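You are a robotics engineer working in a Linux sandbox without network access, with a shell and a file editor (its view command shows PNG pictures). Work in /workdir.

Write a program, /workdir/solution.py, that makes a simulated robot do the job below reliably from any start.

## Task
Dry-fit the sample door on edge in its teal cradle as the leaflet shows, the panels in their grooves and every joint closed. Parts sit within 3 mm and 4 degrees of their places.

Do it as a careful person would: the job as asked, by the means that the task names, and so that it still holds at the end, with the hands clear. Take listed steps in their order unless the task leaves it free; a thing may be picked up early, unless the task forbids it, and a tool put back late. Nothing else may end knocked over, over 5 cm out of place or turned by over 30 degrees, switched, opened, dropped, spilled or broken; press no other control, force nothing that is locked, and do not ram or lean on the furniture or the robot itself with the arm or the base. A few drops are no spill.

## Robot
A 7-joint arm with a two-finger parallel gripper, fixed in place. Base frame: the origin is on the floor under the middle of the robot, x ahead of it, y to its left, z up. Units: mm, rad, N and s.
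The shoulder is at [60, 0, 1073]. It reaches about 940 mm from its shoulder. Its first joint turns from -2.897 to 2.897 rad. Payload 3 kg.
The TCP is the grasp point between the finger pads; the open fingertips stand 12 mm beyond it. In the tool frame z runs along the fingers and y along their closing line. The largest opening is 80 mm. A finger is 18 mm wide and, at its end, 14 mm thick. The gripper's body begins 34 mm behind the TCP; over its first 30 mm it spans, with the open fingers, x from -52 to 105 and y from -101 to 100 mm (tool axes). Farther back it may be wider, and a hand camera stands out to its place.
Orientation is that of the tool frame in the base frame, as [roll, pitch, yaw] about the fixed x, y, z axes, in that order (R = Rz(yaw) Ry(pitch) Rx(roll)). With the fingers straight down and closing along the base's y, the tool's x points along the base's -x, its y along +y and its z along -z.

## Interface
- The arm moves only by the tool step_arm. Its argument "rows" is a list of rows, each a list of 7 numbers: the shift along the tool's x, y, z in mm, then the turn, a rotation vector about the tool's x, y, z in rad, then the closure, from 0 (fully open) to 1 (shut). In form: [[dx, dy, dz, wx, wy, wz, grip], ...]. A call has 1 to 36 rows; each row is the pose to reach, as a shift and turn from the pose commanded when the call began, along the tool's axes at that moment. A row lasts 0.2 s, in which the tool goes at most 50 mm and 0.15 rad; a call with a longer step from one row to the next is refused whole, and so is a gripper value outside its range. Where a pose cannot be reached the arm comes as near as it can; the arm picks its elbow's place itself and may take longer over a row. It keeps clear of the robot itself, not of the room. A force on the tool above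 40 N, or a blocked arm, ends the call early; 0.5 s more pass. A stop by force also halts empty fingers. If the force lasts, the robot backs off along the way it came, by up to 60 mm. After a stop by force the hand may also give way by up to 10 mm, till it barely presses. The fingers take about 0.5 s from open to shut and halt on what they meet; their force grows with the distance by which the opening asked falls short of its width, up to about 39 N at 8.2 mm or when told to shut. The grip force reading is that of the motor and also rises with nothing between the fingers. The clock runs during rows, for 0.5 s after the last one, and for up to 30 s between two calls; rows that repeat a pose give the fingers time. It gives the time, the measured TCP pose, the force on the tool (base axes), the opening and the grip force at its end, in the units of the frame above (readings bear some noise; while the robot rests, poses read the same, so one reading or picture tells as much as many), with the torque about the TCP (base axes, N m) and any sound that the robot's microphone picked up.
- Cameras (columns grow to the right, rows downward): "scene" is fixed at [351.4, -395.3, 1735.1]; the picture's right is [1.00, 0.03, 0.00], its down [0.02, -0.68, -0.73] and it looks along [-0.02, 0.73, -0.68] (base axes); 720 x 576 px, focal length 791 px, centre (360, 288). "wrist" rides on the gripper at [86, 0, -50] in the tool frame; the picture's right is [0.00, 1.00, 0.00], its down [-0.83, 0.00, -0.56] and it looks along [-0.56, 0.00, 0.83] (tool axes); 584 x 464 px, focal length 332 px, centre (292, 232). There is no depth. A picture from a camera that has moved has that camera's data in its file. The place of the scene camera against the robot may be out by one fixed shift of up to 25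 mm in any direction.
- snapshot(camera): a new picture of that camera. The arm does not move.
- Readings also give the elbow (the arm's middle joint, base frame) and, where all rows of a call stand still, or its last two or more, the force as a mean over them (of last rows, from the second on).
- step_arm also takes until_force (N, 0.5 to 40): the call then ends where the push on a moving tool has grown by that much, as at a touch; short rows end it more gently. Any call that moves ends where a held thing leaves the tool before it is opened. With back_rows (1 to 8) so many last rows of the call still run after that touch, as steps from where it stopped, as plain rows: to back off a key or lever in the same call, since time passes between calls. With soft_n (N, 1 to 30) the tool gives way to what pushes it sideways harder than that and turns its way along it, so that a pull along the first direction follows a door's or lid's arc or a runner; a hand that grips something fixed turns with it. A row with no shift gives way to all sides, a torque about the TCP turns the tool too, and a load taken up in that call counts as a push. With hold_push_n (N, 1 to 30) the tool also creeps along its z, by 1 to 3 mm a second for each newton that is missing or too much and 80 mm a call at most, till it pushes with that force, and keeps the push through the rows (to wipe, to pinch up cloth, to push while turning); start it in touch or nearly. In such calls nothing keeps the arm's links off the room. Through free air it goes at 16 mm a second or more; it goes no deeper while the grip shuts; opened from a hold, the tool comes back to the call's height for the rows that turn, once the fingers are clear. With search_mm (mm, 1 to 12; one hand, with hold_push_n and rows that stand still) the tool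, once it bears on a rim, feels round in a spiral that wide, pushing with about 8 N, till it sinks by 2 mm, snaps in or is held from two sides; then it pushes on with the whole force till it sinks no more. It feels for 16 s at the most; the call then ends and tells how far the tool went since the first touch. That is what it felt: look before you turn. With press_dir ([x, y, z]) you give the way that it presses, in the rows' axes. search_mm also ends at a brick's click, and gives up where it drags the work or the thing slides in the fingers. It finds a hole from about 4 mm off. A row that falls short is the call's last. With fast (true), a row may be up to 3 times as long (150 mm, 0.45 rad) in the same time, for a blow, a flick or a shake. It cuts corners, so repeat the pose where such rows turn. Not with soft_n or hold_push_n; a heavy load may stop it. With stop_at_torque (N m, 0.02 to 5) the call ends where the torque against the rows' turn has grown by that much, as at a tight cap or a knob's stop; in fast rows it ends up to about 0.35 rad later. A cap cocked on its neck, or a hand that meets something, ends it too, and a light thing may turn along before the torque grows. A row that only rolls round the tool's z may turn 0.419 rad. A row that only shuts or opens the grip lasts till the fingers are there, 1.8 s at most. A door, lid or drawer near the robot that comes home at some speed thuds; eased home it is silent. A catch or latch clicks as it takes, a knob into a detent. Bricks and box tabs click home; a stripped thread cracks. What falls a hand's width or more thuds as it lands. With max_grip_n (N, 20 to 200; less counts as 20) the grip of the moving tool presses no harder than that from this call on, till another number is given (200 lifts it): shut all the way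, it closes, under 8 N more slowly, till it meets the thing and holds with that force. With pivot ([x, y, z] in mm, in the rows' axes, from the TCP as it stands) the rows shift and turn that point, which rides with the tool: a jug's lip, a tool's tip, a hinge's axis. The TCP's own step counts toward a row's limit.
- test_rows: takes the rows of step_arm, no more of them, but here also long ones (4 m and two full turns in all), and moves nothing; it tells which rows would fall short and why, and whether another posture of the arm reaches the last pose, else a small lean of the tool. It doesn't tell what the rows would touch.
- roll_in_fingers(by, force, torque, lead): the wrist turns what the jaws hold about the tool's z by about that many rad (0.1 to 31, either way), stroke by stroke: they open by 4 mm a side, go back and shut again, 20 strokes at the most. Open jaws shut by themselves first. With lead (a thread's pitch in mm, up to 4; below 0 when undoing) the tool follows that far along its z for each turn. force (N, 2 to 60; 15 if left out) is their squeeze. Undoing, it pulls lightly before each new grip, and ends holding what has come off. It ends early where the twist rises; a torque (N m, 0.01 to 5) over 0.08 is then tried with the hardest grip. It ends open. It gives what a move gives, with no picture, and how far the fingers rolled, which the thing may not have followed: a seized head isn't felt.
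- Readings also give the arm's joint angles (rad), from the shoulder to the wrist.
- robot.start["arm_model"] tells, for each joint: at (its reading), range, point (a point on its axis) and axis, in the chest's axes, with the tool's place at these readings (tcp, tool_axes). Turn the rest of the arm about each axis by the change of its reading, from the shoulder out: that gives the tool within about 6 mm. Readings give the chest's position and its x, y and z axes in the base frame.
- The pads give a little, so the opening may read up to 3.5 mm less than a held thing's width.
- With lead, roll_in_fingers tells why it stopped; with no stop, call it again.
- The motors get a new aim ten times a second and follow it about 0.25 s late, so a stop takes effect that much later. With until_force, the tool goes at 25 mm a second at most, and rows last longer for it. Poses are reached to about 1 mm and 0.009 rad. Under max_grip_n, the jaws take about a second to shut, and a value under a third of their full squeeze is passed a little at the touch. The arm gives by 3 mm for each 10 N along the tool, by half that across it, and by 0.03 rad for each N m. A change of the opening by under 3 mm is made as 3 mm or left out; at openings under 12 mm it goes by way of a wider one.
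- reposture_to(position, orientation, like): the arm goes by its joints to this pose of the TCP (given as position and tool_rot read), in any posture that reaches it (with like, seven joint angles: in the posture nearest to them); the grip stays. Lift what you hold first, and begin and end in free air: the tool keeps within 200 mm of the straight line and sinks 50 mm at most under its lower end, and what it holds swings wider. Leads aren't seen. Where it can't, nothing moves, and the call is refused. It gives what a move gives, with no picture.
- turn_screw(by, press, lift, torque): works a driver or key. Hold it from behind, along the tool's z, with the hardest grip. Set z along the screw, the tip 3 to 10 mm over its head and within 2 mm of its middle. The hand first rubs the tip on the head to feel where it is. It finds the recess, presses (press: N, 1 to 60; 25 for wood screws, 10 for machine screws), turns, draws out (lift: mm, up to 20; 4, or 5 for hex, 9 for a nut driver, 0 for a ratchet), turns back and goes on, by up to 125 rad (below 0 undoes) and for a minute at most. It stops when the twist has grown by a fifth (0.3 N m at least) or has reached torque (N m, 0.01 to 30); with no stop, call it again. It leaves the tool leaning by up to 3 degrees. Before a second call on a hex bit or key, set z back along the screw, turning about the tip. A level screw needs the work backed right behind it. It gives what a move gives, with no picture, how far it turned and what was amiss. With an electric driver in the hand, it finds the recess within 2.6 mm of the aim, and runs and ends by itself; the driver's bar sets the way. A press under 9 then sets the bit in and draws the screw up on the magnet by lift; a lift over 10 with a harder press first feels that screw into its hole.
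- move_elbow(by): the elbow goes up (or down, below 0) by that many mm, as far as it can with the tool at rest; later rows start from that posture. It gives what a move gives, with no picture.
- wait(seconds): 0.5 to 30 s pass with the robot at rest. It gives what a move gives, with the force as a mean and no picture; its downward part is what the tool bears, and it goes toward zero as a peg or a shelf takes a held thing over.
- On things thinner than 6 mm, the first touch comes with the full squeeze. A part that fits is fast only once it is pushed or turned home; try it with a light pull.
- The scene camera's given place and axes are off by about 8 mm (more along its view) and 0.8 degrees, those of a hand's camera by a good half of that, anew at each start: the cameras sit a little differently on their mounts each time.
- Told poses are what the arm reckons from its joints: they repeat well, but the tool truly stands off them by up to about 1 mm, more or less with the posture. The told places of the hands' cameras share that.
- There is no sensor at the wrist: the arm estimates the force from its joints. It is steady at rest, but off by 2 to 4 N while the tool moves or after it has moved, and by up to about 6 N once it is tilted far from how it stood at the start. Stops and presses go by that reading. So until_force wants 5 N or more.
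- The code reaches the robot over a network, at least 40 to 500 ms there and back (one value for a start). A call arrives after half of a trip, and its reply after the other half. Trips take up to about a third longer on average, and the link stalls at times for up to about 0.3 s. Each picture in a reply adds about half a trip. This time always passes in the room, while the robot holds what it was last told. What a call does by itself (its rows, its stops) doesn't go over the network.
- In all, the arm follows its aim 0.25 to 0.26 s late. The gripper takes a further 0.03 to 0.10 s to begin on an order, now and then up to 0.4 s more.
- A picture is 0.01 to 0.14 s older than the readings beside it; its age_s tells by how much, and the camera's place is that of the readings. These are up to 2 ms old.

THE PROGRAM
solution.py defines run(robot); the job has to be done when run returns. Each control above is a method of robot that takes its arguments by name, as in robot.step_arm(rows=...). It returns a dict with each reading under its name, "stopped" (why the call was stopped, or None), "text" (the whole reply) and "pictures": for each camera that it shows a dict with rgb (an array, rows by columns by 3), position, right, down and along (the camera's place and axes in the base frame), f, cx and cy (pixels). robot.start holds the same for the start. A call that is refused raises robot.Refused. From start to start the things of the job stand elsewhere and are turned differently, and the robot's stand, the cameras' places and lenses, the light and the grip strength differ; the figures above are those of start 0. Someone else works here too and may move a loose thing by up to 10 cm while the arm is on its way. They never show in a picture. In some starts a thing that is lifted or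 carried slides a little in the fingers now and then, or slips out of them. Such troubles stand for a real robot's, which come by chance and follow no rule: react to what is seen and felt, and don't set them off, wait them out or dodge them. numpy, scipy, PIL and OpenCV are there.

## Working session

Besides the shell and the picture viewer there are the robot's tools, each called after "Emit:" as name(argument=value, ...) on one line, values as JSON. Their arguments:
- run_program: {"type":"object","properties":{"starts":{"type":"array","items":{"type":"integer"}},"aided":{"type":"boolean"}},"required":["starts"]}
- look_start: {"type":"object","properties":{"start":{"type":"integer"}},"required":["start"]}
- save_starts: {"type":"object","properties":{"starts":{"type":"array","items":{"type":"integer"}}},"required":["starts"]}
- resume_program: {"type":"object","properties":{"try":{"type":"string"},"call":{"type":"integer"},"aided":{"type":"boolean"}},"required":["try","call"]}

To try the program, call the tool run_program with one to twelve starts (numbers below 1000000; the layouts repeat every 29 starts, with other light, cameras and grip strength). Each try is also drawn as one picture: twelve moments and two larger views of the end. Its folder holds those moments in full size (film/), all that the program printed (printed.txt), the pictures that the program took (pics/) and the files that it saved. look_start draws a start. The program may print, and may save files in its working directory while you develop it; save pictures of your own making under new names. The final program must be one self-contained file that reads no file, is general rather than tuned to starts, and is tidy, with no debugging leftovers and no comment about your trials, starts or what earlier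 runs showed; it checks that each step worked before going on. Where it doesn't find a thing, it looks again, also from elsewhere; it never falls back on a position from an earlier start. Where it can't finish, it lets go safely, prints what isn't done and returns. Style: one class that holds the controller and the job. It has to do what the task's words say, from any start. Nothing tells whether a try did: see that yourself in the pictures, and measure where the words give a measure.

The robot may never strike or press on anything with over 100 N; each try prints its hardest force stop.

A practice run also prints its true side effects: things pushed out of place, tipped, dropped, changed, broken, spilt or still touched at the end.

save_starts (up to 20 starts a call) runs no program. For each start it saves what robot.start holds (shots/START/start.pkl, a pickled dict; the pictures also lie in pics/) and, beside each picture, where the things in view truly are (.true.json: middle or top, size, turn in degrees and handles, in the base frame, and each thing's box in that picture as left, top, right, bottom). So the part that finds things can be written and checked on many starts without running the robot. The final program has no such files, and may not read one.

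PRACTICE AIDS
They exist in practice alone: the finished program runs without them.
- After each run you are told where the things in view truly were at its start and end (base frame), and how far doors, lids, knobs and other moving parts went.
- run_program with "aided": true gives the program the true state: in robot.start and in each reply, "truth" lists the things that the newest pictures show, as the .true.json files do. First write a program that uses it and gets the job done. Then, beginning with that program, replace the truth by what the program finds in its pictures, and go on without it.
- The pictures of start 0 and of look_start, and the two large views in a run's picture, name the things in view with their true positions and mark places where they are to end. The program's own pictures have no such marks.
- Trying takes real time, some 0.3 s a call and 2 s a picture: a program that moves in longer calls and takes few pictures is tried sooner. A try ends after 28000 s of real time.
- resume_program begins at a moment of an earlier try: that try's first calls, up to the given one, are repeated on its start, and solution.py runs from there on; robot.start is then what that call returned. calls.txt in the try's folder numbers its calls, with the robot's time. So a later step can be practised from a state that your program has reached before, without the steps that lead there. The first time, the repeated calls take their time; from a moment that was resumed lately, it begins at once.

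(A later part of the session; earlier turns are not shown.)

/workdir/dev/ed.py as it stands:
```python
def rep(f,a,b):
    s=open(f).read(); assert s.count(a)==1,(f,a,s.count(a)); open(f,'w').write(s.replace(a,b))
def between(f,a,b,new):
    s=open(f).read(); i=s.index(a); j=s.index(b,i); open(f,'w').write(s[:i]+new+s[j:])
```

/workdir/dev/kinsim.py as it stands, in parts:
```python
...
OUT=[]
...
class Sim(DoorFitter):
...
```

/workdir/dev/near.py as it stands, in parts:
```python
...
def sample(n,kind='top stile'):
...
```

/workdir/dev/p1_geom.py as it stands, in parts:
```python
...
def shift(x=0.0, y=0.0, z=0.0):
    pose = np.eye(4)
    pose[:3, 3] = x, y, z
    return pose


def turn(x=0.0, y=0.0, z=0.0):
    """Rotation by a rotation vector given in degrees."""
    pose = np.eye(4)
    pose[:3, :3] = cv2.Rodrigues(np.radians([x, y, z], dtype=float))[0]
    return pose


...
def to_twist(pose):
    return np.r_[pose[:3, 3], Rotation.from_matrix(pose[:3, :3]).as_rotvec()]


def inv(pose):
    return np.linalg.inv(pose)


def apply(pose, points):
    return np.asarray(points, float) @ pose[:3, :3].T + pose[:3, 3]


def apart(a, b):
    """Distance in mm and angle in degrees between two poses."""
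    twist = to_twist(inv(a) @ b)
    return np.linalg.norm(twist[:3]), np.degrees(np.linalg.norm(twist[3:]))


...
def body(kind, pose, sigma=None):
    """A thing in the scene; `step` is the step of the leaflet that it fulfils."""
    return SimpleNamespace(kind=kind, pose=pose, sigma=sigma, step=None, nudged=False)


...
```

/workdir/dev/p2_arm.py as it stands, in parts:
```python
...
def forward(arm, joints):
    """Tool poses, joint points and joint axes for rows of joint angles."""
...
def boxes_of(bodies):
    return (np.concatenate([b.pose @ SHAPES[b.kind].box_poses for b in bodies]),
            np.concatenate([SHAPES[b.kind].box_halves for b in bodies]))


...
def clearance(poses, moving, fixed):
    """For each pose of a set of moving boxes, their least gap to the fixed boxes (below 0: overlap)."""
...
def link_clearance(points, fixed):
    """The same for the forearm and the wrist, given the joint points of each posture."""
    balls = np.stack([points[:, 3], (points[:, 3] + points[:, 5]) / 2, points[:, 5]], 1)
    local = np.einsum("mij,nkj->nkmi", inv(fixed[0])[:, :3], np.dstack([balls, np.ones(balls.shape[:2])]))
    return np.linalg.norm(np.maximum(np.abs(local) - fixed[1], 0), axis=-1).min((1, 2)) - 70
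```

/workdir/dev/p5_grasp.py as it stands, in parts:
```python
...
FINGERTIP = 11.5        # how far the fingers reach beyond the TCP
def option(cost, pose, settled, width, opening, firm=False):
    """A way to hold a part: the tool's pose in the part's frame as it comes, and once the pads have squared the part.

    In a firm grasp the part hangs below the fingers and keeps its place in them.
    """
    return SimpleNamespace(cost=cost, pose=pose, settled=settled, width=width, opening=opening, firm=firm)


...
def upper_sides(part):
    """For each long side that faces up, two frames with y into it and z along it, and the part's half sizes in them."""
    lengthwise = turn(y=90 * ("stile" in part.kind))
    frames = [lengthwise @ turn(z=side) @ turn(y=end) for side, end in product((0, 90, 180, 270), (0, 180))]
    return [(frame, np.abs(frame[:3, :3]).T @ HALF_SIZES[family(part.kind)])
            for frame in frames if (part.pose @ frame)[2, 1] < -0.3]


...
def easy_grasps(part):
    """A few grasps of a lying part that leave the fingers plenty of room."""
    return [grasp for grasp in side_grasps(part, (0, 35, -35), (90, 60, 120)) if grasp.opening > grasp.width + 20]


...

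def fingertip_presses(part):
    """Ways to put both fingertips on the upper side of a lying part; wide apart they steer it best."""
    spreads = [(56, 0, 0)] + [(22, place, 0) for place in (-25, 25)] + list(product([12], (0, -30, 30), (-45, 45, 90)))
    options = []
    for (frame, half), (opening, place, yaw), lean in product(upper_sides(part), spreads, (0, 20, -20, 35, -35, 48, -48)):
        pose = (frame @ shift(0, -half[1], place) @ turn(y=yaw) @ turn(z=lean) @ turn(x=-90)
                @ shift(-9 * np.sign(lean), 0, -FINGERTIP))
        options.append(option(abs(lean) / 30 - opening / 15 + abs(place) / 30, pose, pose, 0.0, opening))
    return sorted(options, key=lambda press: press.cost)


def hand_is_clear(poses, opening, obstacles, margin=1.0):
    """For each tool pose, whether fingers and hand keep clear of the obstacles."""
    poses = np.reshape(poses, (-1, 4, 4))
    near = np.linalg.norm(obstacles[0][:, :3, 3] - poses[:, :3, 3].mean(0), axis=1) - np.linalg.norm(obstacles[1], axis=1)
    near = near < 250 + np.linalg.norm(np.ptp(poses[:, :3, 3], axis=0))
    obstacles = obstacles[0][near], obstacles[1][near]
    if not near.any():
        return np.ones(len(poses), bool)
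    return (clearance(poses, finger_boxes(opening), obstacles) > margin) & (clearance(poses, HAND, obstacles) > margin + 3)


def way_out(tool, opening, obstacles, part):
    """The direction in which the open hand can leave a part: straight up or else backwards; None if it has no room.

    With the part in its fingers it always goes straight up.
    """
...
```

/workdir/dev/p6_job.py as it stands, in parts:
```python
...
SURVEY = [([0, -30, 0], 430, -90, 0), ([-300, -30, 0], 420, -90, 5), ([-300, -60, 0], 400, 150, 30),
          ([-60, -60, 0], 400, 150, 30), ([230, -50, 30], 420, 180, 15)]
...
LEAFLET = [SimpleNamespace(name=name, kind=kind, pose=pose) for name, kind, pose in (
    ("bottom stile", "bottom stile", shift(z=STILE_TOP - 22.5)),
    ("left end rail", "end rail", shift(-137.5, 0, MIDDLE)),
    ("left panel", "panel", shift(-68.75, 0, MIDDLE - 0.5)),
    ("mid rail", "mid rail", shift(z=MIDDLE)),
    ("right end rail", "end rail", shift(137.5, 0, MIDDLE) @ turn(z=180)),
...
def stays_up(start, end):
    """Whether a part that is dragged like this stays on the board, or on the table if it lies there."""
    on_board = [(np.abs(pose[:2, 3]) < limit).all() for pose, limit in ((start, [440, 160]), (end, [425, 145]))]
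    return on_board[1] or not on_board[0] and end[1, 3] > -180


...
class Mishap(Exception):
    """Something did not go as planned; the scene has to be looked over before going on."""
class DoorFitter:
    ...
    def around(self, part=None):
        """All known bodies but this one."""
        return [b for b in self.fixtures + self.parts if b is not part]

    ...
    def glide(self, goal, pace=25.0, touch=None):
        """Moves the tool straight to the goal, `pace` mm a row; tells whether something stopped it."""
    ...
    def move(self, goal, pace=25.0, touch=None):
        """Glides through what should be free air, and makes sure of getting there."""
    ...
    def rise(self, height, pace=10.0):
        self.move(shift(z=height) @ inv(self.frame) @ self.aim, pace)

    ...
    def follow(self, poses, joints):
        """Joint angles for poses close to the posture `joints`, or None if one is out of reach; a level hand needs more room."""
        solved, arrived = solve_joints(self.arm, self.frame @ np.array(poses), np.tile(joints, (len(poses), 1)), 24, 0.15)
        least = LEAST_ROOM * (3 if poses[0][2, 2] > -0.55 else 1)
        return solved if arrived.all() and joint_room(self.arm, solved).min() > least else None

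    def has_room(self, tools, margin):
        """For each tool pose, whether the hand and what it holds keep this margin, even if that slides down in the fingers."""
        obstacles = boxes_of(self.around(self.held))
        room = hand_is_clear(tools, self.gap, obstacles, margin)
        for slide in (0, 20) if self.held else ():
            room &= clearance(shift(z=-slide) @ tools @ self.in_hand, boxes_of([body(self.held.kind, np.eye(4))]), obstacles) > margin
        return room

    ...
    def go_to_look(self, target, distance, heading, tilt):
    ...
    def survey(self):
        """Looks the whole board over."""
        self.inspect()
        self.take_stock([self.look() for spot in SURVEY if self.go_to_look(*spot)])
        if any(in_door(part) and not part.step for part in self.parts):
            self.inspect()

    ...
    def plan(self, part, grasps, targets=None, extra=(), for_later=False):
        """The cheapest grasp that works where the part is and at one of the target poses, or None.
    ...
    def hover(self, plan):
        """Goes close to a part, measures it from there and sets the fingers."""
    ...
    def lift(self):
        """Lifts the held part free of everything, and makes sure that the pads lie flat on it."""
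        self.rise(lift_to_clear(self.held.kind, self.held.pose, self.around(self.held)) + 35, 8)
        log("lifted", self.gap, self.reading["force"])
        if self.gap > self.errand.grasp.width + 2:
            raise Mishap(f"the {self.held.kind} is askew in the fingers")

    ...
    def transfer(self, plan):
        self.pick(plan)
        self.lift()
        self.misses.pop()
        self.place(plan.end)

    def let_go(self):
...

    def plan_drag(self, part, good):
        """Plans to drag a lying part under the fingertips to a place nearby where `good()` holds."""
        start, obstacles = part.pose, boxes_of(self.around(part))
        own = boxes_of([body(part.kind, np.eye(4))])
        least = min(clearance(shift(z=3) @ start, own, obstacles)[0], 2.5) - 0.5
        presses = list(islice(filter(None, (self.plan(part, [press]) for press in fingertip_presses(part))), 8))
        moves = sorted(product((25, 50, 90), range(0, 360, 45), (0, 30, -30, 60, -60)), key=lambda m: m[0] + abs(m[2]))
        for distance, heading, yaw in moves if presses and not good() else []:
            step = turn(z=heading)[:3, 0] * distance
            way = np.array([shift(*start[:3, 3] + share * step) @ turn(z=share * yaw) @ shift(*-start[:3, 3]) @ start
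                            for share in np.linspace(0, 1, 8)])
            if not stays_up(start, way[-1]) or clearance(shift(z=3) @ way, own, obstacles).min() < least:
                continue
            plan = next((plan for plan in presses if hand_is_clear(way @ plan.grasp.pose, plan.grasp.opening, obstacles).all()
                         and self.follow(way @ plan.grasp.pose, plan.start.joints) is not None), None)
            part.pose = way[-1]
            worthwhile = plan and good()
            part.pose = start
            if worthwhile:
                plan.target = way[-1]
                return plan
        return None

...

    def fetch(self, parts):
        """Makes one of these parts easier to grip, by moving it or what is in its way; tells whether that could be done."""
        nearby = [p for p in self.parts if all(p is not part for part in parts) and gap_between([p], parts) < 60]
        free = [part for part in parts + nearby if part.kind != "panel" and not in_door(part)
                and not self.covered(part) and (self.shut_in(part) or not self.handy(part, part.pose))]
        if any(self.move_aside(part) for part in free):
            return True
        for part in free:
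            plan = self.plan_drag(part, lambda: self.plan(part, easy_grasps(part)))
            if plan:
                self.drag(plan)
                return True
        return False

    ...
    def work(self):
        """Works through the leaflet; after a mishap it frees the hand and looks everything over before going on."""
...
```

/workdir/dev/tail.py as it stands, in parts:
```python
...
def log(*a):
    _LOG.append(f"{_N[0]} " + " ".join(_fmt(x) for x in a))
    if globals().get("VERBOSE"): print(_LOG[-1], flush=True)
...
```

```bash
cd /workdir/dev; cat > near2.py <<'P'
from near import *
for n in map(int,sys.argv[1:]):
    f,roll=sample(n); part=f.parts[-1]; t=time.time()
    P=fingertip_presses(part); ob=boxes_of(f.around(part))
    clear=[p for p in P if hand_is_clear(part.pose@p.pose,p.opening,ob)[0]]
    ok=[p for p in clear if f.plan(part,[p])]
    print(n,part.pose[:3,3].round(),roll,'leaflet',f.fixtures[2].pose[:3,3].round(),len(P),len(clear),len(ok),[(p.opening,(part.pose@p.pose)[:3,2].round(1).tolist()) for p in ok[:4]],round(time.time()-t),flush=True)
P
(timeout 500 python near2.py 3 4 6 8 9 12 13 > n1.txt 2>&1 & timeout 500 python near2.py 20 23 24 25 26 29 34 37 > n2.txt 2>&1; wait); cat n1.txt n2.txt | sort -n | cut -c1-260
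```

```text
3 [ 89. 121.  10.] 90 leaflet [ 16. 182. -11.] 168 21 8 [(56, [0.0, -0.3, -0.9]), (12, [-0.0, 0.0, -1.0]), (12, [-0.2, -0.3, -0.9]), (22, [0.0, -0.3, -0.9])] 1
4 [-2. 82. 10.] -90 leaflet [ 48. 181. -11.] 168 21 18 [(56, [0.0, -0.3, -0.9]), (56, [0.0, -0.6, -0.8]), (22, [0.0, -0.3, -0.9]), (22, [0.0, -0.3, -0.9])] 1
6 [ 41. 124.  10.] 90 leaflet [-12. 179. -11.] 168 24 4 [(12, [-0.0, 0.0, -1.0]), (12, [-0.0, 0.0, -1.0]), (12, [-0.0, 0.0, -1.0]), (12, [0.2, -0.2, -0.9])] 1
8 [ 30. 113.  22.] 180 leaflet [ 19. 183. -11.] 168 43 14 [(56, [-0.0, -0.0, -1.0]), (12, [-0.0, -0.0, -1.0]), (12, [-0.0, -0.0, -1.0]), (12, [-0.0, -0.0, -1.0])] 1
9 [93. 98. 10.] 90 leaflet [-12. 179. -11.] 168 26 12 [(56, [-0.0, -0.3, -0.9]), (12, [0.2, -0.3, -0.9]), (12, [-0.3, -0.2, -0.9]), (12, [0.2, -0.3, -0.9])] 1
12 [-15. 112.  10.] -90 leaflet [ 14. 172. -11.] 168 27 0 [] 1
13 [-39. 124.  10.] -90 leaflet [-47. 180. -11.] 168 24 9 [(56, [0.0, -0.3, -0.9]), (12, [-0.0, 0.0, -1.0]), (12, [-0.2, -0.3, -0.9]), (22, [0.0, -0.3, -0.9])] 1
20 [-13.  69.  20.] 90 leaflet [-47. 180. -11.] 168 9 9 [(56, [-0.0, -0.3, -0.9]), (56, [-0.0, -0.6, -0.8]), (56, [-0.0, -0.6, -0.8]), (22, [-0.0, -0.3, -0.9])] 0
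23 [ 8. 75. 22.] 0 leaflet [-35. 180. -11.] 168 23 0 [] 1
24 [86. 84. 10.] 90 leaflet [ 29. 178. -11.] 168 15 12 [(56, [-0.0, -0.3, -0.9]), (56, [-0.0, -0.6, -0.8]), (22, [-0.0, -0.3, -0.9]), (22, [-0.0, -0.3, -0.9])] 1
25 [21. 66. 20.] -90 leaflet [ -1. 178. -11.] 168 9 3 [(56, [0.0, -0.3, -0.9]), (22, [0.0, -0.3, -0.9]), (22, [0.0, -0.3, -0.9])] 0
26 [-25. 107.  22.] 0 leaflet [ -1. 180. -11.] 168 38 9 [(56, [-0.0, -0.0, -1.0]), (12, [0.0, -0.0, -1.0]), (12, [0.0, -0.0, -1.0]), (22, [-0.0, -0.0, -1.0])] 1
29 [-34. 120.  10.] 90 leaflet [ -6. 160. -11.] 168 7 3 [(56, [0.0, -0.3, -0.9]), (22, [0.0, -0.3, -0.9]), (22, [0.0, -0.3, -0.9])] 0
34 [13. 76. 10.] -90 leaflet [-35. 180. -11.] 168 10 0 [] 0
37 [-25.  60.  20.] -90 leaflet [  8. 181. -11.] 168 6 3 [(56, [0.0, -0.3, -0.9]), (22, [0.0, -0.3, -0.9]), (22, [0.0, -0.3, -0.9])] 0
```

```bash
cd /workdir/dev; mkdir -p bak3; cp p*_*.py bak3/; cat > near3.py <<'P'
from near import *
for n in map(int,sys.argv[1:]):
    f,roll=sample(n)
    fw=Sim.find_way
    def find_way(s,a,b):
        w=fw(s,a,b)
        if w is None:
            T=inv(s.frame)@forward(s.arm,np.array([a,b]))[0]
            print('fail',a.round(2),b.round(2),T[:,:3,3].round(),T[:,:3,2].round(2),s.has_room(T,20),[link_clearance(apply(inv(s.frame),forward(s.arm,q[None])[1]),boxes_of(s.around(s.held))).round() for q in (a,b)],flush=True)
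        return w
    Sim.find_way=find_way
    f.work(); Sim.find_way=fw
P
(timeout 500 python near3.py 5 > n1.txt 2>&1 & timeout 500 python near3.py 28 > n2.txt 2>&1; wait); cat n1.txt n2.txt | cut -c1-260
```

```text
fail [ 1.47  1.23 -1.37  2.26  0.13  0.78  1.64] [ 0.36 -0.01 -0.78  2.69  2.43  0.77 -2.83] [[ 161. -125.  211.]
 [ 236. -198.  188.]] [[ 0.9   0.   -0.44]
 [-0.09  0.91 -0.41]] [ True  True] [array([178.]), array([140.])]
fail [ 1.49  1.2  -1.42  2.26  0.11  0.8   1.62] [ 0.21 -0.25 -0.6   2.67  2.35  0.52 -2.76] [[ 161. -125.  234.]
 [ 236. -198.  258.]] [[ 0.9   0.   -0.44]
 [-0.09  0.91 -0.41]] [ True  True] [array([183.]), array([161.])]
fail [ 1.52  1.16 -1.51  2.26  0.06  0.84  1.58] [ 0.23 -0.43 -0.55  2.63  2.21  0.3  -2.6 ] [[ 161. -125.  281.]
 [ 236. -198.  328.]] [[ 0.9   0.   -0.44]
 [-0.09  0.91 -0.41]] [ True  True] [array([190.]), array([197.])]
fail [ 1.47  1.23 -1.37  2.26  0.13  0.78  1.64] [ 0.36 -0.01 -0.78  2.69  2.43  0.77 -2.83] [[ 161. -125.  211.]
 [ 236. -198.  188.]] [[ 0.9  -0.   -0.44]
 [-0.09  0.91 -0.41]] [ True  True] [array([178.]), array([140.])]
fail [ 1.49  1.2  -1.42  2.26  0.11  0.8   1.62] [ 0.21 -0.25 -0.6   2.67  2.35  0.52 -2.76] [[ 161. -125.  234.]
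 [ 236. -198.  258.]] [[ 0.9  -0.   -0.44]
 [-0.09  0.91 -0.41]] [ True  True] [array([183.]), array([161.])]
fail [ 1.52  1.16 -1.51  2.26  0.06  0.84  1.58] [ 0.23 -0.43 -0.55  2.63  2.21  0.3  -2.6 ] [[ 161. -125.  281.]
 [ 236. -198.  328.]] [[ 0.9   0.   -0.44]
 [-0.09  0.91 -0.41]] [ True  True] [array([190.]), array([197.])]
```

```bash
cd /workdir/dev; cat ed.py; python - <<'P'
from ed import *
rep('p6_job.py','''        self.lift()
        self.misses.pop()
        self.place(plan.end)
''','''        self.lift()
        self.place(plan.end)
        self.misses.pop()
''')
between('p6_job.py','    def plan_drag(self','    def fetch(self','''    def plan_drag(self, part):
        """Plans to drag a part under the fingertips to a place nearby where it is easy to grip."""
        start, obstacles = part.pose, boxes_of(self.around(part))
        own = boxes_of([body(part.kind, np.eye(4))])
        least = min(clearance(shift(z=3) @ start, own, obstacles)[0], 2.5) - 0.5
        presses = list(islice(filter(None, (self.plan(part, [press]) for press in fingertip_presses(part))), 16))
        for way in drag_ways(part) if presses and not self.plan(part, easy_grasps(part)) else []:
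            if not stays_up(start, way[-1]) or clearance(shift(z=3) @ way, own, obstacles).min() < least:
                continue
            part.pose = way[-1]
            worthwhile = self.plan(part, easy_grasps(part))
            part.pose = start
            for plan in presses if worthwhile else []:
                tools = way @ plan.grasp.pose
                if hand_is_clear(tools, plan.grasp.opening, obstacles).all() and self.follow(tools, plan.start.joints) is not None:
                    plan.stops = way[[len(way) // 2, -1]]
                    return plan
        return None

    def drag(self, plan):
        part, press = plan.part, plan.grasp.pose
        log("drag", part.kind, part.pose[:3, 3], plan.stops[-1][:3, 3], apart(part.pose, plan.stops[-1]), plan.grasp.opening, plan.grasp.cost, to_twist(press))
        self.hover(plan)
        self.move(shift(z=12) @ part.pose @ press)
        if not self.glide(shift(z=-8) @ part.pose @ press, 2, 7):
            raise Mishap(f"the fingers missed the {part.kind}")
        depth = (self.tool - part.pose @ press)[2, 3] - 4.5
        self.glide(shift(z=depth) @ part.pose @ press, 2)
        for part.pose in plan.stops:
            if self.glide(shift(z=depth) @ part.pose @ press, 4):
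                break
        log("dragged", depth, self.reading["force"], self.reading["stopped"])
        self.misses.pop()
        self.rise(45)
        self.survey()

''')
rep('p6_job.py','self.plan_drag(part, lambda: self.plan(part, easy_grasps(part)))','self.plan_drag(part)')
between('p5_grasp.py','def fingertip_presses(','def hand_is_clear(','''def fingertip_presses(part):
    """Ways to put both fingertips on the upper side of a rail or stile; wide apart and in the middle they steer it best."""
    options = []
    for frame, (_, high, length) in upper_sides(part):
        ends = (length - 30, 30 - length)
        spreads = [(56, 0, 0), *product([22], ends, [0]), *product([12], (0, *ends), (-45, 45, 90))]
        for (opening, place, yaw), lean in product(spreads, (0, 10, -10, 20, -20, 35, -35, 48, -48)):
            pose = (frame @ shift(0, -high, place) @ turn(y=yaw) @ turn(z=lean) @ turn(x=-90)
                    @ shift(-9 * np.sign(lean), 0, -FINGERTIP))
            options.append(option(abs(lean) / 30 - opening / 15 + abs(place) / length, pose, pose, 0.0, opening))
    return sorted(options, key=lambda press: press.cost)


def drag_ways(part):
    """Rows of poses through which a part could be dragged, the shortest first: across and round, then along its length."""
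    frame, (_, _, length) = upper_sides(part)[0]
    heading = np.degrees(np.arctan2(*(part.pose @ frame)[1::-1, 2]))
    middle = shift(*part.pose[:3, 3]) @ turn(z=heading)
    lengths = [d for d in range(-250, 251, 25) if abs(d) < 1.7 * length]
    moves = product(lengths, (0, 18, -18, 35, -35, 60, -60), np.array([0, 1, -1, 2, -2]) * 1650 / length)
    for along, across, yaw in sorted(moves, key=lambda m: np.hypot(*m[:2]) + abs(m[2]) * length / 55):
        yield np.array([middle @ shift(along * max(t - 1, 0), across * min(t, 1)) @ turn(z=yaw * min(t, 1)) @ inv(middle) @ part.pose
                        for t in np.linspace(0, 2, 13)])


''')
P
(timeout 560 python near.py 4 6 8 12 20 24 26 34 2 10 > n1.txt 2>&1 & timeout 560 python near.py 3 9 13 23 25 29 37 5 1 31 > n2.txt 2>&1; wait); cat n1.txt n2.txt | sort -n | cut -c1-200
```

```text
def rep(f,a,b):
    s=open(f).read(); assert s.count(a)==1,(f,a,s.count(a)); open(f,'w').write(s.replace(a,b))
def between(f,a,b,new):
    s=open(f).read(); i=s.index(a); j=s.index(b,i); open(f,'w').write(s[:i]+new+s[j:])
1 41s [5, -101, 10] yaw -2 roll 90 | drag:top[ -1. -18.   0.]0 top0.8>230,-125,160 top3.4>216,95,22 top0.0 
3 43s [89, 121, 10] yaw 4 roll 90 | drag:top[102. -28.   0.]0 top1.3>-230,-125,160 top3.4>-230,105,22 top0.0 
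4 47s [-2, 82, 10] yaw 2 roll -90 | drag:top[149.  23.   0.]0 top4.8>200,-135,10 top0.8>230,-125,160 top3.4>200,-135,22 top0.0 
5 52s [-30, -125, 10] yaw 2 roll 90 | top0.8>230,-125,160 top4.8>216,95,22 MISHAP:no clear way was found top stile
6 25s [41, 124, 10] yaw -1 roll 90 | drag:top[125.  -2.   0.]0 top4.7>200,-135,10 top0.8>230,-125,160 top3.4>200,-135,22 top0.0 
9 26s [93, 98, 10] yaw -4 roll 90 | drag:top[76. 13.  0.]0 top1.3>230,-125,160 top3.4>200,-135,22 top0.0 
13 41s [-39, 124, 10] yaw 3 roll -90 | drag:top[-149.  -27.    0.]10 top1.3>230,-125,160 top3.4>-230,105,22 top0.0 
23 11s [8, 75, 22] yaw 2 roll 0 | drag:top[73. 38.  0.]10 top1.2 
25 37s [21, 66, 20] yaw 1 roll -90 | drag:top[125.  19.   0.]10 top1.8>230,-125,160 top3.4>216,95,22 top0.8 
29 44s [-34, 120, 10] yaw 7 roll 90 | drag:top[225.  11.   0.]0 top4.8>200,-135,10 top0.8>230,-125,160 top3.4>-230,105,22 top1.5 
31 8s [108, 94, 22] yaw 2 roll 0 | drag:top[50.  2.  0.]0 top5.5 
37 43s [-25, 60, 20] yaw 4 roll -90 | drag:top[173.  31.   0.]0 top4.8>200,-135,10 top0.8>230,-125,160 top3.4>200,-135,22 top0.0 
```

```bash
cd /workdir/dev; cat > near4.py <<'P'
from near import *
import functools
for name in 'plan_drag move_aside plan_stand_up shut_in'.split():
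    def wrap(name,fn):
        def g(s,*a):
            t=time.time(); r=fn(s,*a)
            if time.time()-t>2: print(name,bool(r),round(time.time()-t),OUT,flush=True)
            return r
        return g
    setattr(Sim,name,wrap(name,getattr(Sim,name)))
for n in map(int,sys.argv[1:]):
    f,roll=sample(n); f.work(); print(n,OUT)
P
(timeout 280 python near4.py 8 > n1.txt 2>&1 & timeout 280 python near.py 12 20 24 26 34 2 10 > n2.txt 2>&1; wait); cat n1.txt n2.txt | cut -c1-200
```

```text
shut_in True 2 []
move_aside False 4 []
plan_drag True 2 []
shut_in True 3 ['drag:top[0. 0. 0.]10']
plan_stand_up False 3 ['drag:top[0. 0. 0.]10']
plan_stand_up False 2 ['drag:top[0. 0. 0.]10']
plan_stand_up False 2 ['drag:top[0. 0. 0.]10']
plan_stand_up False 3 ['drag:top[0. 0. 0.]10']
plan_stand_up False 3 ['drag:top[0. 0. 0.]10']
plan_stand_up False 3 ['drag:top[0. 0. 0.]10']
plan_stand_up False 3 ['drag:top[0. 0. 0.]10']
plan_stand_up False 3 ['drag:top[0. 0. 0.]10']
plan_stand_up False 2 ['drag:top[0. 0. 0.]10']
plan_stand_up False 2 ['drag:top[0. 0. 0.]10']
plan_stand_up False 4 ['drag:top[0. 0. 0.]10']
plan_stand_up False 2 ['drag:top[0. 0. 0.]10']
plan_stand_up False 3 ['drag:top[0. 0. 0.]10']
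plan_stand_up False 2 ['drag:top[0. 0. 0.]10']
plan_stand_up False 2 ['drag:top[0. 0. 0.]10']
plan_stand_up False 3 ['drag:top[0. 0. 0.]10']
plan_stand_up False 3 ['drag:top[0. 0. 0.]10']
plan_stand_up False 3 ['drag:top[0. 0. 0.]10']
plan_stand_up False 3 ['drag:top[0. 0. 0.]10']
plan_stand_up False 3 ['drag:top[0. 0. 0.]10']
plan_stand_up False 2 ['drag:top[0. 0. 0.]10']
plan_stand_up False 75 ['drag:top[0. 0. 0.]10']
plan_stand_up False 2 ['drag:top[0. 0. 0.]10']
plan_stand_up False 2 ['drag:top[0. 0. 0.]10']
plan_stand_up False 2 ['drag:top[0. 0. 0.]10']
plan_stand_up False 3 ['drag:top[0. 0. 0.]10']
plan_stand_up False 3 ['drag:top[0. 0. 0.]10']
plan_stand_up False 3 ['drag:top[0. 0. 0.]10']
plan_stand_up False 3 ['drag:top[0. 0. 0.]10']
plan_stand_up False 2 ['drag:top[0. 0. 0.]10']
plan_stand_up False 2 ['drag:top[0. 0. 0.]10']
plan_stand_up False 2 ['drag:top[0. 0. 0.]10']
plan_stand_up False 2 ['drag:top[0. 0. 0.]10']
plan_stand_up False 2 ['drag:top[0. 0. 0.]10']
plan_stand_up False 3 ['drag:top[0. 0. 0.]10']
plan_stand_up False 3 ['drag:top[0. 0. 0.]10']
plan_stand_up False 2 ['drag:top[0. 0. 0.]10']
plan_stand_up False 2 ['drag:top[0. 0. 0.]10']
plan_stand_up False 2 ['drag:top[0. 0. 0.]10']
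plan_stand_up False 2 ['drag:top[0. 0. 0.]10']
plan_stand_up False 4 ['drag:top[0. 0. 0.]10']
plan_stand_up False 2 ['drag:top[0. 0. 0.]10']
plan_stand_up False 4 ['drag:top[0. 0. 0.]10']
plan_stand_up False 2 ['drag:top[0. 0. 0.]10']
plan_stand_up False 88 ['drag:top[0. 0. 0.]10']
plan_stand_up False 3 ['drag:top[0. 0. 0.]10']
plan_stand_up False 2 ['drag:top[0. 0. 0.]10']
plan_stand_up False 2 ['drag:top[0. 0. 0.]10']
plan_stand_up False 2 ['drag:top[0. 0. 0.]10']
plan_stand_up False 3 ['drag:top[0. 0. 0.]10']
plan_stand_up False 3 ['drag:top[0. 0. 0.]10']
plan_stand_up False 3 ['drag:top[0. 0. 0.]10']
plan_stand_up False 2 ['drag:top[0. 0. 0.]10']
plan_stand_up False 2 ['drag:top[0. 0. 0.]10']
plan_stand_up False 3 ['drag:top[0. 0. 0.]10']
plan_stand_up False 2 ['drag:top[0. 0. 0.]10']
plan_stand_up False 2 ['drag:top[0. 0. 0.]10']
plan_stand_up False 3 ['drag:top[0. 0. 0.]10']
plan_stand_up False 3 ['drag:top[0. 0. 0.]10']
plan_stand_up False 3 ['drag:top[0. 0. 0.]10']
plan_stand_up False 3 ['drag:top[0. 0. 0.]10']
plan_stand_up False 3 ['drag:top[0. 0. 0.]10']
plan_stand_up False 2 ['drag:top[0. 0. 0.]10']
plan_stand_up False 2 ['drag:top[0. 0. 0.]10']
plan_stand_up False 2 ['drag:top[0. 0. 0.]10']
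plan_stand_up False 4 ['drag:top[0. 0. 0.]10']
plan_stand_up False 2 ['drag:top[0. 0. 0.]10']
plan_stand_up False 4 ['drag:top[0. 0. 0.]10']
plan_stand_up False 2 ['drag:top[0. 0. 0.]10']
plan_stand_up False 91 ['drag:top[0. 0. 0.]10']
plan_stand_up False 3 ['drag:top[0. 0. 0.]10']
plan_stand_up False 2 ['drag:top[0. 0. 0.]10']
plan_stand_up False 3 ['drag:top[0. 0. 0.]10']
12 21s [-15, 112, 10] yaw 0 roll -90 | MISHAP:no top stile can be gripped top stile
20 39s [-13, 69, 20] yaw -4 roll 90 | drag:top[-150.   10.    0.]0 top0.5>-230,-125,160 top3.4>-230,105,22 top0.0 
24 40s [86, 84, 10] yaw -2 roll 90 | drag:top[76. 16.  0.]0 top2.7>-380,-125,160 top3.4>-230,105,22 top0.0 
26 8s [-25, 107, 22] yaw -3 roll 0 | drag:top[26. 16.  0.]0 top3.5 
34 18s [13, 76, 10] yaw -2 roll -90 | MISHAP:no top stile can be gripped top stile
2 4s [-28, -92, 22] yaw 8 roll 0 | drag:top[  2. -18.   0.]0 top2.0 
10 37s [145, 121, 10] yaw -6 roll -90 | drag:top[25. -3.  0.]0 top1.8>-230,-125,160 top3.4>-230,105,22 top0.0 
```

```bash
cd /workdir/dev; cat > near5.py <<'P'
from near import *
for lay in map(int,sys.argv[1:]):
    f=Sim(lay); f.parts=[body(s.kind,s.pose) for s in LEAFLET[:-1]]
    for p,s in zip(f.parts,LEAFLET): p.step=s
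    f.parts.append(body('top stile',shift(216,95,22.5)@turn(x=180))); f.go_to_look(*SURVEY[-1]); OUT.clear(); t=time.time()
    f.work(); print(lay,round(time.time()-t),OUT,flush=True)
P
(timeout 280 python near5.py 0 1 2 3 4 > n1.txt 2>&1 & timeout 280 python near2.py 12 34 > n2.txt 2>&1; wait); cat n1.txt n2.txt | cut -c1-250; python - <<'P'
from near import *
for n in (8,12,34,5,28):
    f,_=sample(n); print(n,apply(inv(f.frame),f.arm.points[0]).round())
P
```

```text
12 [-15. 112.  10.] -90 leaflet [ 14. 172. -11.] 216 42 1 [(12, [0.1, -0.1, -1.0])] 1
34 [13. 76. 10.] -90 leaflet [-35. 180. -11.] 216 19 2 [(56, [-0.0, -0.2, -1.0]), (22, [-0.0, -0.2, -1.0])] 1
8 [ 182. -667.  341.]
12 [  82. -668.  341.]
34 [ 132. -667.  341.]
5 [  90. -650.  341.]
28 [  90. -650.  341.]
```

```bash
cd /workdir/dev; cat x_drop.py; cat p4_find.py
```

```text
DROPS = [["bottom stile"], ["top stile"], ["top stile"], ["top stile 2"], ["top stile 2"], ["bottom stile"]]
EXTRA = ["end rail", "mid rail", "end rail 2"]
class Dropper(DoorFitter):
    armed = None
    def swing(self, joints, splits=3):
        name = self.held and self.held.kind + (" 2" if self.held.kind != "mid rail" and len(self.steps_left()) <= 3 else "")
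        if name in self.todo and self.rng.random() < (0.6 if apart(forward(self.arm, joints[None])[0][0], self.frame @ self.errand.end.pose)[0] > 260 else 1):
            self.todo.remove(name)
            super().swing(self.joints + (joints - self.joints) * self.rng.uniform(0.05, 1))
            part, self.held = self.held, None
            log("DROPPED", part.kind, part.pose[:3, 3])
            self.set_fingers(self.gap + 12)
            part.pose = self.errand.start.pose
            raise Mishap("dropped")
        super().swing(joints, splits)
    def work(self):
        self.rng = rng = np.random.default_rng(int(abs(self.robot.start["pictures"]["scene"]["f"]) * 1000))
        self.todo = list(DROPS[rng.integers(len(DROPS))]) + ([EXTRA[rng.integers(len(EXTRA))]] if EXTRA else [])
        log("TODO", self.todo)
        super().work()
def _run(robot): Dropper(robot).work()

# ---------------------------------------------------------------- finding parts

RANDOM = np.random.default_rng(0)
SURE = 0.72             # a fit with this support needs no rivals


def tints(view):
    """Per pixel how much it looks like wood and like a pale tenon, judged against the grey board."""
    if view.tints is None:
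        shades = np.log(view.image + 4)
        spots = np.array(list(product(range(-430, 431, 10), range(-150, 151, 10), [0])))
        spots = spots[in_frame(view, project(view, spots))]
        spots = spots[~hidden(view, spots, [KIT])]
        if len(spots) > 20:
            colours = sample(shades, project(view, spots)[None])[0]
            warmth = colours[:, 0] - colours[:, 2]
            shades = shades - np.median(colours[warmth <= np.percentile(warmth, 40)], 0)
        red, green, blue = shades.transpose(2, 0, 1)
        wood = np.clip((red - blue - 0.12) / 0.15, 0, 1) * np.clip((red - green - 0.03) / 0.08, 0, 1)
        view.tints = np.dstack([wood, 2 * green - red - blue]).astype(np.float32)
    return view.tints


def silhouette(view, solids):
    """1 where the picture shows one of these shapes, each given with its pose and a margin in pixels."""
    mask = np.zeros(view.image.shape[:2], np.float32)
    for shape, pose, margin in solids:
        for corners in shape.corners:
            outline = cv2.convexHull(project(view, apply(pose, corners)).astype(np.int32))
            cv2.polylines(cv2.fillConvexPoly(mask, outline, 1), [outline], True, 1, margin)
    return mask


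def plan_maps(views, known, height, xs, ys):
    """Edge direction (two layers) and woodiness at one height, averaged over the views; known parts are left out."""
    total, count = np.zeros((len(ys), len(xs), 3), np.float32), np.full((len(ys), len(xs), 1), 0.3, np.float32)
    for view in views:
        covered = silhouette(view, [(view.fingers, true_tool(view), 15)] + [(SHAPES[b.kind], b.pose, 1) for b in known])
        layers = np.dstack([np.log(view.image + 30), tints(view)[..., 0], 1 - covered])
        seen, valid = plan_view(view, layers, shift(z=height), xs, ys)
        colour = seen[..., :3] - 0.5 * seen[..., :3].mean(2, keepdims=True)
        gx, gy = (cv2.Sobel(colour, -1, *order) / 4 for order in ((1, 0), (0, 1)))
        energy = (gx * gx + gy * gy).sum(2) + 0.04 ** 2
        weight = (valid * seen[..., 4])[..., None]
        total += weight * np.dstack([(gy * gy - gx * gx).sum(2) / energy, -2 * (gx * gy).sum(2) / energy, seen[..., 3]])
        count += weight
    return cv2.GaussianBlur(total / count, (0, 0), 0.8)


def find_rectangles(views, known, length, width, height, most):
    """Poses (x along the length) of the best wooden rectangles of that size that face up at that height."""
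    pixel = 2.0
    xs, ys = np.arange(-600, 541, pixel), np.arange(-280, 301, pixel)
    maps = plan_maps(views, known, height, xs, ys)
    best, angles = np.full(maps.shape[:2], -1.0), np.zeros(maps.shape[:2])
    side = int(np.hypot(length, width) / pixel / 2) + 3
    u, v = np.meshgrid(*[np.arange(-side, side + 1) * pixel] * 2)
    for angle in np.radians(np.arange(0, 180, 450 / length)):
        along, across = np.abs(u * np.cos(angle) + v * np.sin(angle)), np.abs(v * np.cos(angle) - u * np.sin(angle))
        sides = np.maximum(0, 2 - np.abs(across - width / 2)) * (along < length / 2)
        ends = np.maximum(0, 2 - np.abs(along - length / 2)) * (across < width / 2)
        inside = (along < length / 2 - 3) & (across < width / 2 - 3)
        edges = maps[..., 0] * np.cos(2 * angle) + maps[..., 1] * np.sin(2 * angle)
        score = (cv2.filter2D(edges, -1, 0.7 * sides / sides.sum() - 0.3 * ends / ends.sum())
                 + cv2.filter2D(maps[..., 2], -1, inside / inside.sum()) - 1)
        angles[score > best] = np.degrees(angle)
        best = np.maximum(best, score)
    peaks = np.argwhere((best == cv2.dilate(best, np.ones((9, 9)))) & (best > 0.03))
    peaks = peaks[np.argsort(-best[tuple(peaks.T)])[:most]]
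    return [shift(xs[column], ys[row], height) @ turn(z=angles[row, column]) for row, column in peaks]


def stray_wood(view, known):
    """Per pixel 1 for wood on the board that no known body accounts for, -1 where no part is, 0 where that can't be told."""
    board, cradle, holders = (silhouette(view, [(SHAPES[kind], np.eye(4), 3)]) for kind in ("board", "cradle", "slots"))
    covered = silhouette(view, [(view.fingers, true_tool(view), 15)] + [(SHAPES[b.kind], b.pose, 3) for b in known])
    wood = tints(view)[..., 0]
    signs = wood * np.maximum(cv2.erode(board, np.ones((13, 13))), cradle) - (1 - wood) * (1 - cradle)
    return cv2.GaussianBlur(signs * (1 - covered) * (1 - holders), (0, 0), 1.5)


def stray_poses(views, kind, known, groups=16, size=200):
    """Rough poses in which a part would cover the stray wood in all views; each group of random guesses breeds one."""
    half = HALF_SIZES[family(kind)]
    cells = half * list(product(*[np.linspace(-1, 1, 2 * n + 1)[1::2] for n in np.ceil(np.sqrt(half / 2)).astype(int)]))
    maps = [stray_wood(view, known) for view in views]

    def cover(points):
        for view, signs in zip(views, maps):
            pixels = project(view, points)
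            yield sample(signs, pixels) * in_frame(view, pixels)

    places = RANDOM.uniform([-460, -180, 0], [460, 180, 130], (300, 300, 3))
    places = RANDOM.permutation(places.reshape(-1, 3)[np.argsort(sum(cover(places)), None)[-groups * size:]])
    axes = Rotation.random(len(places), RANDOM).as_matrix()
    for spread in np.geomspace(25, 1.5, 20):
        noise = RANDOM.normal(size=(len(places), 6)) * spread * RANDOM.random((len(places), 1))
        places = places + noise[:, :3] / 2
        axes = axes @ Rotation.from_rotvec(noise[:, 3:] / np.sqrt(half @ half - half ** 2)).as_matrix()
        merit = -2 * places[:, 2] - 40 * np.maximum(0, np.abs(axes[:, 2]) @ half - places[:, 2] - 4)
        for view, covered in zip(views, cover(places[:, None] + cells @ axes.transpose(0, 2, 1))):
            rays = view.camera[:3, 3] - places
            area = np.abs((rays[:, None] @ axes)[:, 0]) @ (half.prod() / half) / np.linalg.norm(rays, axis=1)
            merit += area * covered.mean(1)
        best = np.argsort(-merit.reshape(groups, size))[:, :size // 10] + size * np.arange(groups)[:, None]
        places, axes = places[np.tile(best, 10).ravel()], axes[np.tile(best, 10).ravel()]
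    return [np.r_[np.c_[rot, place], [[0, 0, 0, 1]]] for rot, place in zip(axes[::size], places[::size])]


def best_fit(views, kind, guesses, others, sigma, reaches=(6, 4, 3, 2, 1.5)):
    """The best supported of the fits from several first guesses, as a body with its `support`."""
    things = [body(kind, guess, sigma) for guess in guesses]
    for thing in things:
        fit(views, [thing], others, reaches)
        share, thing.count = edge_support(views, thing, others)
        thing.support = share * min(1.0, thing.count / (25 * len(views)))
    return max(things, key=lambda thing: thing.support)


def likeliest(views, kind, guesses, others, slack, most):
    """The few guesses that the pictures support best as they are."""
    shares = [edge_support(views, body(kind, guess), others, slack)[0] for guess in guesses]
    return [guesses[i] for i in np.argsort(shares)[::-1][:most]]


def fit_in_hand(view, part, grasp, others):
    """Fits a held part. Unless the grasp is firm it settles a little, and may have slid across the pads."""
    if grasp.firm:
        return best_fit([view], part.kind, [part.pose], others, [0.4, 0.7, 0.4, 0.5, 1, 0.5], (5, 3, 2, 1.5))
    closing = np.abs(grasp.settled[:3, 1]).round()
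    sigma, reaches = np.r_[3 - 2.3 * closing, 0.7 + 3.3 * closing], (14, 10, 7, 5, 3, 2, 1.5)
    stayed = best_fit([view], part.kind, [part.pose], others, sigma, reaches)
    if stayed.support > 0.55:
        return stayed
    short, long = np.eye(3)[np.argsort(HALF_SIZES[family(part.kind)] * (1 - closing))[1:]]
    guesses = [part.pose @ shift(*a * short + b * long) for a, b in product(range(-16, 17, 4), range(-24, 25, 8))]
    slid = best_fit([view], part.kind, likeliest([view], part.kind, guesses, [], 4, 8), others, sigma, reaches)
    return slid if slid.support > stayed.support + 0.2 else stayed


def fit_in_door(view, part, others, sure):
    """Fits a part of the door; unless it sits home with a support of `sure`, it may be caught on its way down or lean."""
    near = (4, 3, 2, 1.5)
    play, guesses = 2, [part.pose @ shift(x) for x in (0, -5, 5)]
    if part.kind == "bottom stile":
        play, guesses = 0.2, [shift(-part.pose[0, 3]) @ part.pose]
    if part.kind == "top stile":
        guesses = likeliest([view], "stile ends", [part.pose @ shift(x) for x in np.arange(-60, 61, 1.5)], others, 1, 1)
    seated = best_fit([view], part.kind, guesses, others, [play, 0.5, 0.2, 0.2, 0.1, 0.3], near)
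    if seated.count < 20:
        seated.pose, seated.support = part.pose, woodiness(view, part)
        return seated
    if seated.support > sure:
        return seated
    caught = [seated.pose @ shift(z=z) @ turn(y=tilt) for z, tilt in ((9, 0), (4.5, 1.7), (4.5, -1.7), (9, 3.2), (9, -3.2))]
    leaning = [shift(z=STILE_TOP) @ turn(x=lean) @ shift(z=-STILE_TOP) @ part.pose for lean in (-8, -6, -3.5, 3.5, 6, 8)]
    astray = best_fit([view], part.kind, caught + leaning, others, [play, 1, 3, 1.5, 1.5, 0.5], near)
    return astray if astray.support > seated.support + 0.18 else seated


def shade(view, thing, others, xs, ys, zs):
    """Mean log colour over a grid of points on a body, or None where most of them can't be seen."""
    points = apply(thing.pose, list(product(xs, ys, zs)))
    pixels = project(view, points)
    seen = in_frame(view, pixels) & ~hidden(view, points, [thing] + others)
    return np.log(sample(view.image, pixels[seen][None])[0] + 10).mean(0) if seen.mean() > 0.5 else None


def woodiness(view, panel):
    """How much of a panel's face shows as wood."""
    points = apply(panel.pose, list(product(range(-30, 31, 10), [0], range(-40, 41, 10))))
    return sample(tints(view)[..., 0], project(view, points)[None]).mean()


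def groove_signs(views, rail, others):
    """For both sides of a rail, how much its tenons' corners differ from their middles: they are cut away at a groove."""
    signs = {-1: [], 1: []}
    for view, side, end in product(views, (-1, 1), (-1, 1)):
        eye = apply(inv(rail.pose), view.camera[:3, 3])
        if abs(eye[1]) > 0.5 * np.linalg.norm(eye):
            corner, middle = (shade(view, rail, others, side * np.array(xs), [2.9 * np.sign(eye[1])],
                                    end * np.array([58, 59.5, 61])) for xs in ((16, 18, 20), (3, 6, 9)))
            if corner is not None and middle is not None:
                signs[side].append(np.linalg.norm(corner - middle - 0.7 * (corner - middle).mean()))
    return [np.median(signs[side]) if signs[side] else 0.1 for side in (-1, 1)]


def name_rails(views, rails, known):
    """Tells the mid rail from the end rails and turns each end rail's frame towards its groove."""
    signs = [groove_signs(views, rail, known + [r for r in rails if r is not rail]) for rail in rails]
    both = [min(pair) for pair in signs]
    mid_known = any(b.kind == "mid rail" for b in known)
    ends_known = sum(b.kind == "end rail" for b in known)
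    for rail, (left, right), sign in zip(rails, signs, both):
        is_mid = not mid_known and sign == max(both) and (sign > 0.12 or len(rails) + ends_known == 3)
        rail.kind = "mid rail" if is_mid else "end rail"
        if left > right:
            rail.pose = rail.pose @ turn(z=180)


def name_stiles(views, stiles, known):
    """Turns each stile's groove, which shows as a dark line, the right way; if it points up, that is the bottom stile."""
    for stile in stiles:
        others, darkness = known + [other for other in stiles if other is not stile], []
        for z in (22.6, -22.6):
            pairs = [[shade(view, stile, others, range(-140, 141, 20), ys, [z]) for ys in ((-7, 7), (-1, 1))] for view in views]
            steps = [np.abs(lips - groove).mean() for lips, groove in pairs if lips is not None and groove is not None]
            darkness.append(np.mean(steps) if steps else 0.1)
        if darkness[0] > darkness[1]:
            stile.pose = stile.pose @ turn(x=180)
    if stiles and not any(b.kind == "bottom stile" for b in known):
        stile = min(stiles, key=lambda stile: stile.pose[2, 2])
        if stile.pose[2, 2] < -0.5 or sum("stile" in b.kind for b in known + stiles) == 2:
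            stile.kind, stile.pose = "bottom stile", stile.pose @ turn(x=180)


def find_leaflet(views, others):
    guesses = [shift(x, y, -11) @ turn(z=yaw) for x, y, yaw in product(range(-48, 49, 16), (164, 182), (-2, 3))]
    return best_fit(views, "leaflet", guesses, others, [10, 8, 0.1, 0.05, 0.05, 3])


def has_space(thing, others):
    """Whether a part could lie like this; as grooves aren't cut out of the boxes, some overlap is allowed."""
    return all(gap_between([thing], [other]) > (-6 if other is KIT else -4 if other.kind == thing.kind == "panel" else -12)
               for other in others)


def find_parts(views, known, last_seen, least, anywhere=False):
    """The parts that the views show with at least this support, besides the known ones; they have yet to be named."""
    found, doubtful, wide = [], [], (12, 9, 6, 4, 3, 2, 1.5)

    def wanted(kind):
        return sum(family(b.kind) == family(kind) for b in known + found) < PARTS[family(kind)]

    def accept(thing):
        if wanted(thing.kind) and has_space(thing, [KIT] + known + found):
            found.append(thing)

    def collect(kind, candidates, sigma, reaches=(6, 4, 3, 2, 1.5)):
        for guesses in takewhile(lambda _: wanted(kind), candidates() if wanted(kind) else []):
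            thing = best_fit(views, kind, guesses, [KIT] + known + found, sigma, reaches)
            (accept if thing.support > SURE else doubtful.append)(thing)

    def stiles_on_edge():
        return [[top @ shift(0, dy, dz - 22.5) for dy in (0, -6, 6) for dz in (0, -12, 10)]
                for top in find_rectangles(views, known, 320, 19, 45, 4) + find_rectangles(views, known, 320, 19, 33, 3)]

    def stiles_lying():
        return [[top @ shift(z=dz - 9.5) @ turn(x=90 * side + roll) for side in (-1, 1) for dz, roll in ((0, 0), (6, 15), (6, -15))]
                for top in find_rectangles(views, known, 320, 45, 19, 3)]

    def rails_lying():
        poses = [(0, 0, 0), (12, 0, 0), (-6, 0, 0), (0, 10, 0), (0, -10, 0), (-2, 0, 15), (-2, 0, -15)]
        return [[top @ shift(z=dz - 9.5) @ turn(z=90) @ turn(x=90) @ turn(x=pitch, z=roll) for dz, pitch, roll in poses]
                for top in find_rectangles(views, known, 110, 45, 19, 8)]

    def in_slots(slots, height):
        return lambda: [[shift(x + dx, y, height) for dx in (0, -8, 8, -24, 24)] for x, y in slots]

    def in_groove(kind, height, span):
        guesses = [shift(x, 0, height) for x in range(-span, span + 1, 4)]
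        return lambda: [likeliest(views, kind, guesses, known + found, 2, 3)]

    def astray(kind, axis, *changes):
        """The outline says little about a part's turn around this axis, so the best rough fit is tried all round it."""
        guesses = [pose @ change for pose in stray_poses(views, kind, known + found) for change in (np.eye(4), *changes)]
        rough = best_fit(views, kind, guesses, [KIT] + known + found, [10] * 6, wide).pose
        return [[rough @ turn(*np.eye(3)[axis] * angle) for angle in range(0, 360, 18)]]

    for part in last_seen:
        kind = {"stile": "top stile"}.get(family(part.kind), family(part.kind))
        collect(kind, lambda: [[part.pose @ turn(x=180 * (part.kind == "bottom stile"))]], [6, 6, 6, 4, 4, 4])
    collect("panel", in_slots(PANEL_STANDS, 64.5), [6, 1, 1, 2, 1, 1])
    collect("top stile", stiles_on_edge, [8, 6, 6, 4, 2, 2])
    collect("top stile", stiles_lying, [8, 6, 6, 8, 2, 2])
    collect("rail", rails_lying, [8, 8, 8, 6, 6, 8])
    collect("rail", in_slots(RAIL_HOLDERS, HOLDER_HEIGHT + 55), [6, 1, 1, 2, 2, 2])
    for kind, height, span in [("top stile", STILE_TOP - 22.5, 0), ("top stile", MIDDLE + 77.5, 40),
                               *[("rail", MIDDLE, 136)] * 3, *[("panel", MIDDLE, 104)] * 2]:
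        collect(kind, in_groove(kind, height, span), [3, 2, 1, 3, 1, 1])
    if anywhere:
        for kind, *turns in [("top stile", 0, shift(20), shift(-20)), ("panel", 1, turn(y=90)), ("rail", 2, turn(z=90))]:
            collect(kind, lambda: astray(kind, *turns), [10] * 6, wide)
    for thing in sorted(doubtful, key=lambda thing: -thing.support):
        if thing.support > (least if (np.abs(thing.pose[:2, 3]) < [440, 170]).all() else max(least, 0.55)):
            accept(thing)
    return found


def refine(views, found, known):
    """Fits the parts again now that it is known what hides them; a stile's place along its length shows only at its ends."""
    for part in found:
        others, guesses = [KIT] + known + [other for other in found if other is not part], [part.pose]
        if "stile" in part.kind:
            guesses = likeliest(views, "stile ends", [part.pose @ shift(x) for x in np.arange(-30, 31, 1.5)], others, 1, 1)
        part.pose = best_fit(views, part.kind, guesses, others, [3] * 6, (3, 2, 1.5)).pose


def name_parts(views, found, known):
    for name, kind in ((name_stiles, "top stile"), (name_rails, "rail")):
        name(views, [b for b in found if b.kind == kind], [KIT] + known + [b for b in found if b.kind != kind])
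    for part in found:
        top_up(part)
```

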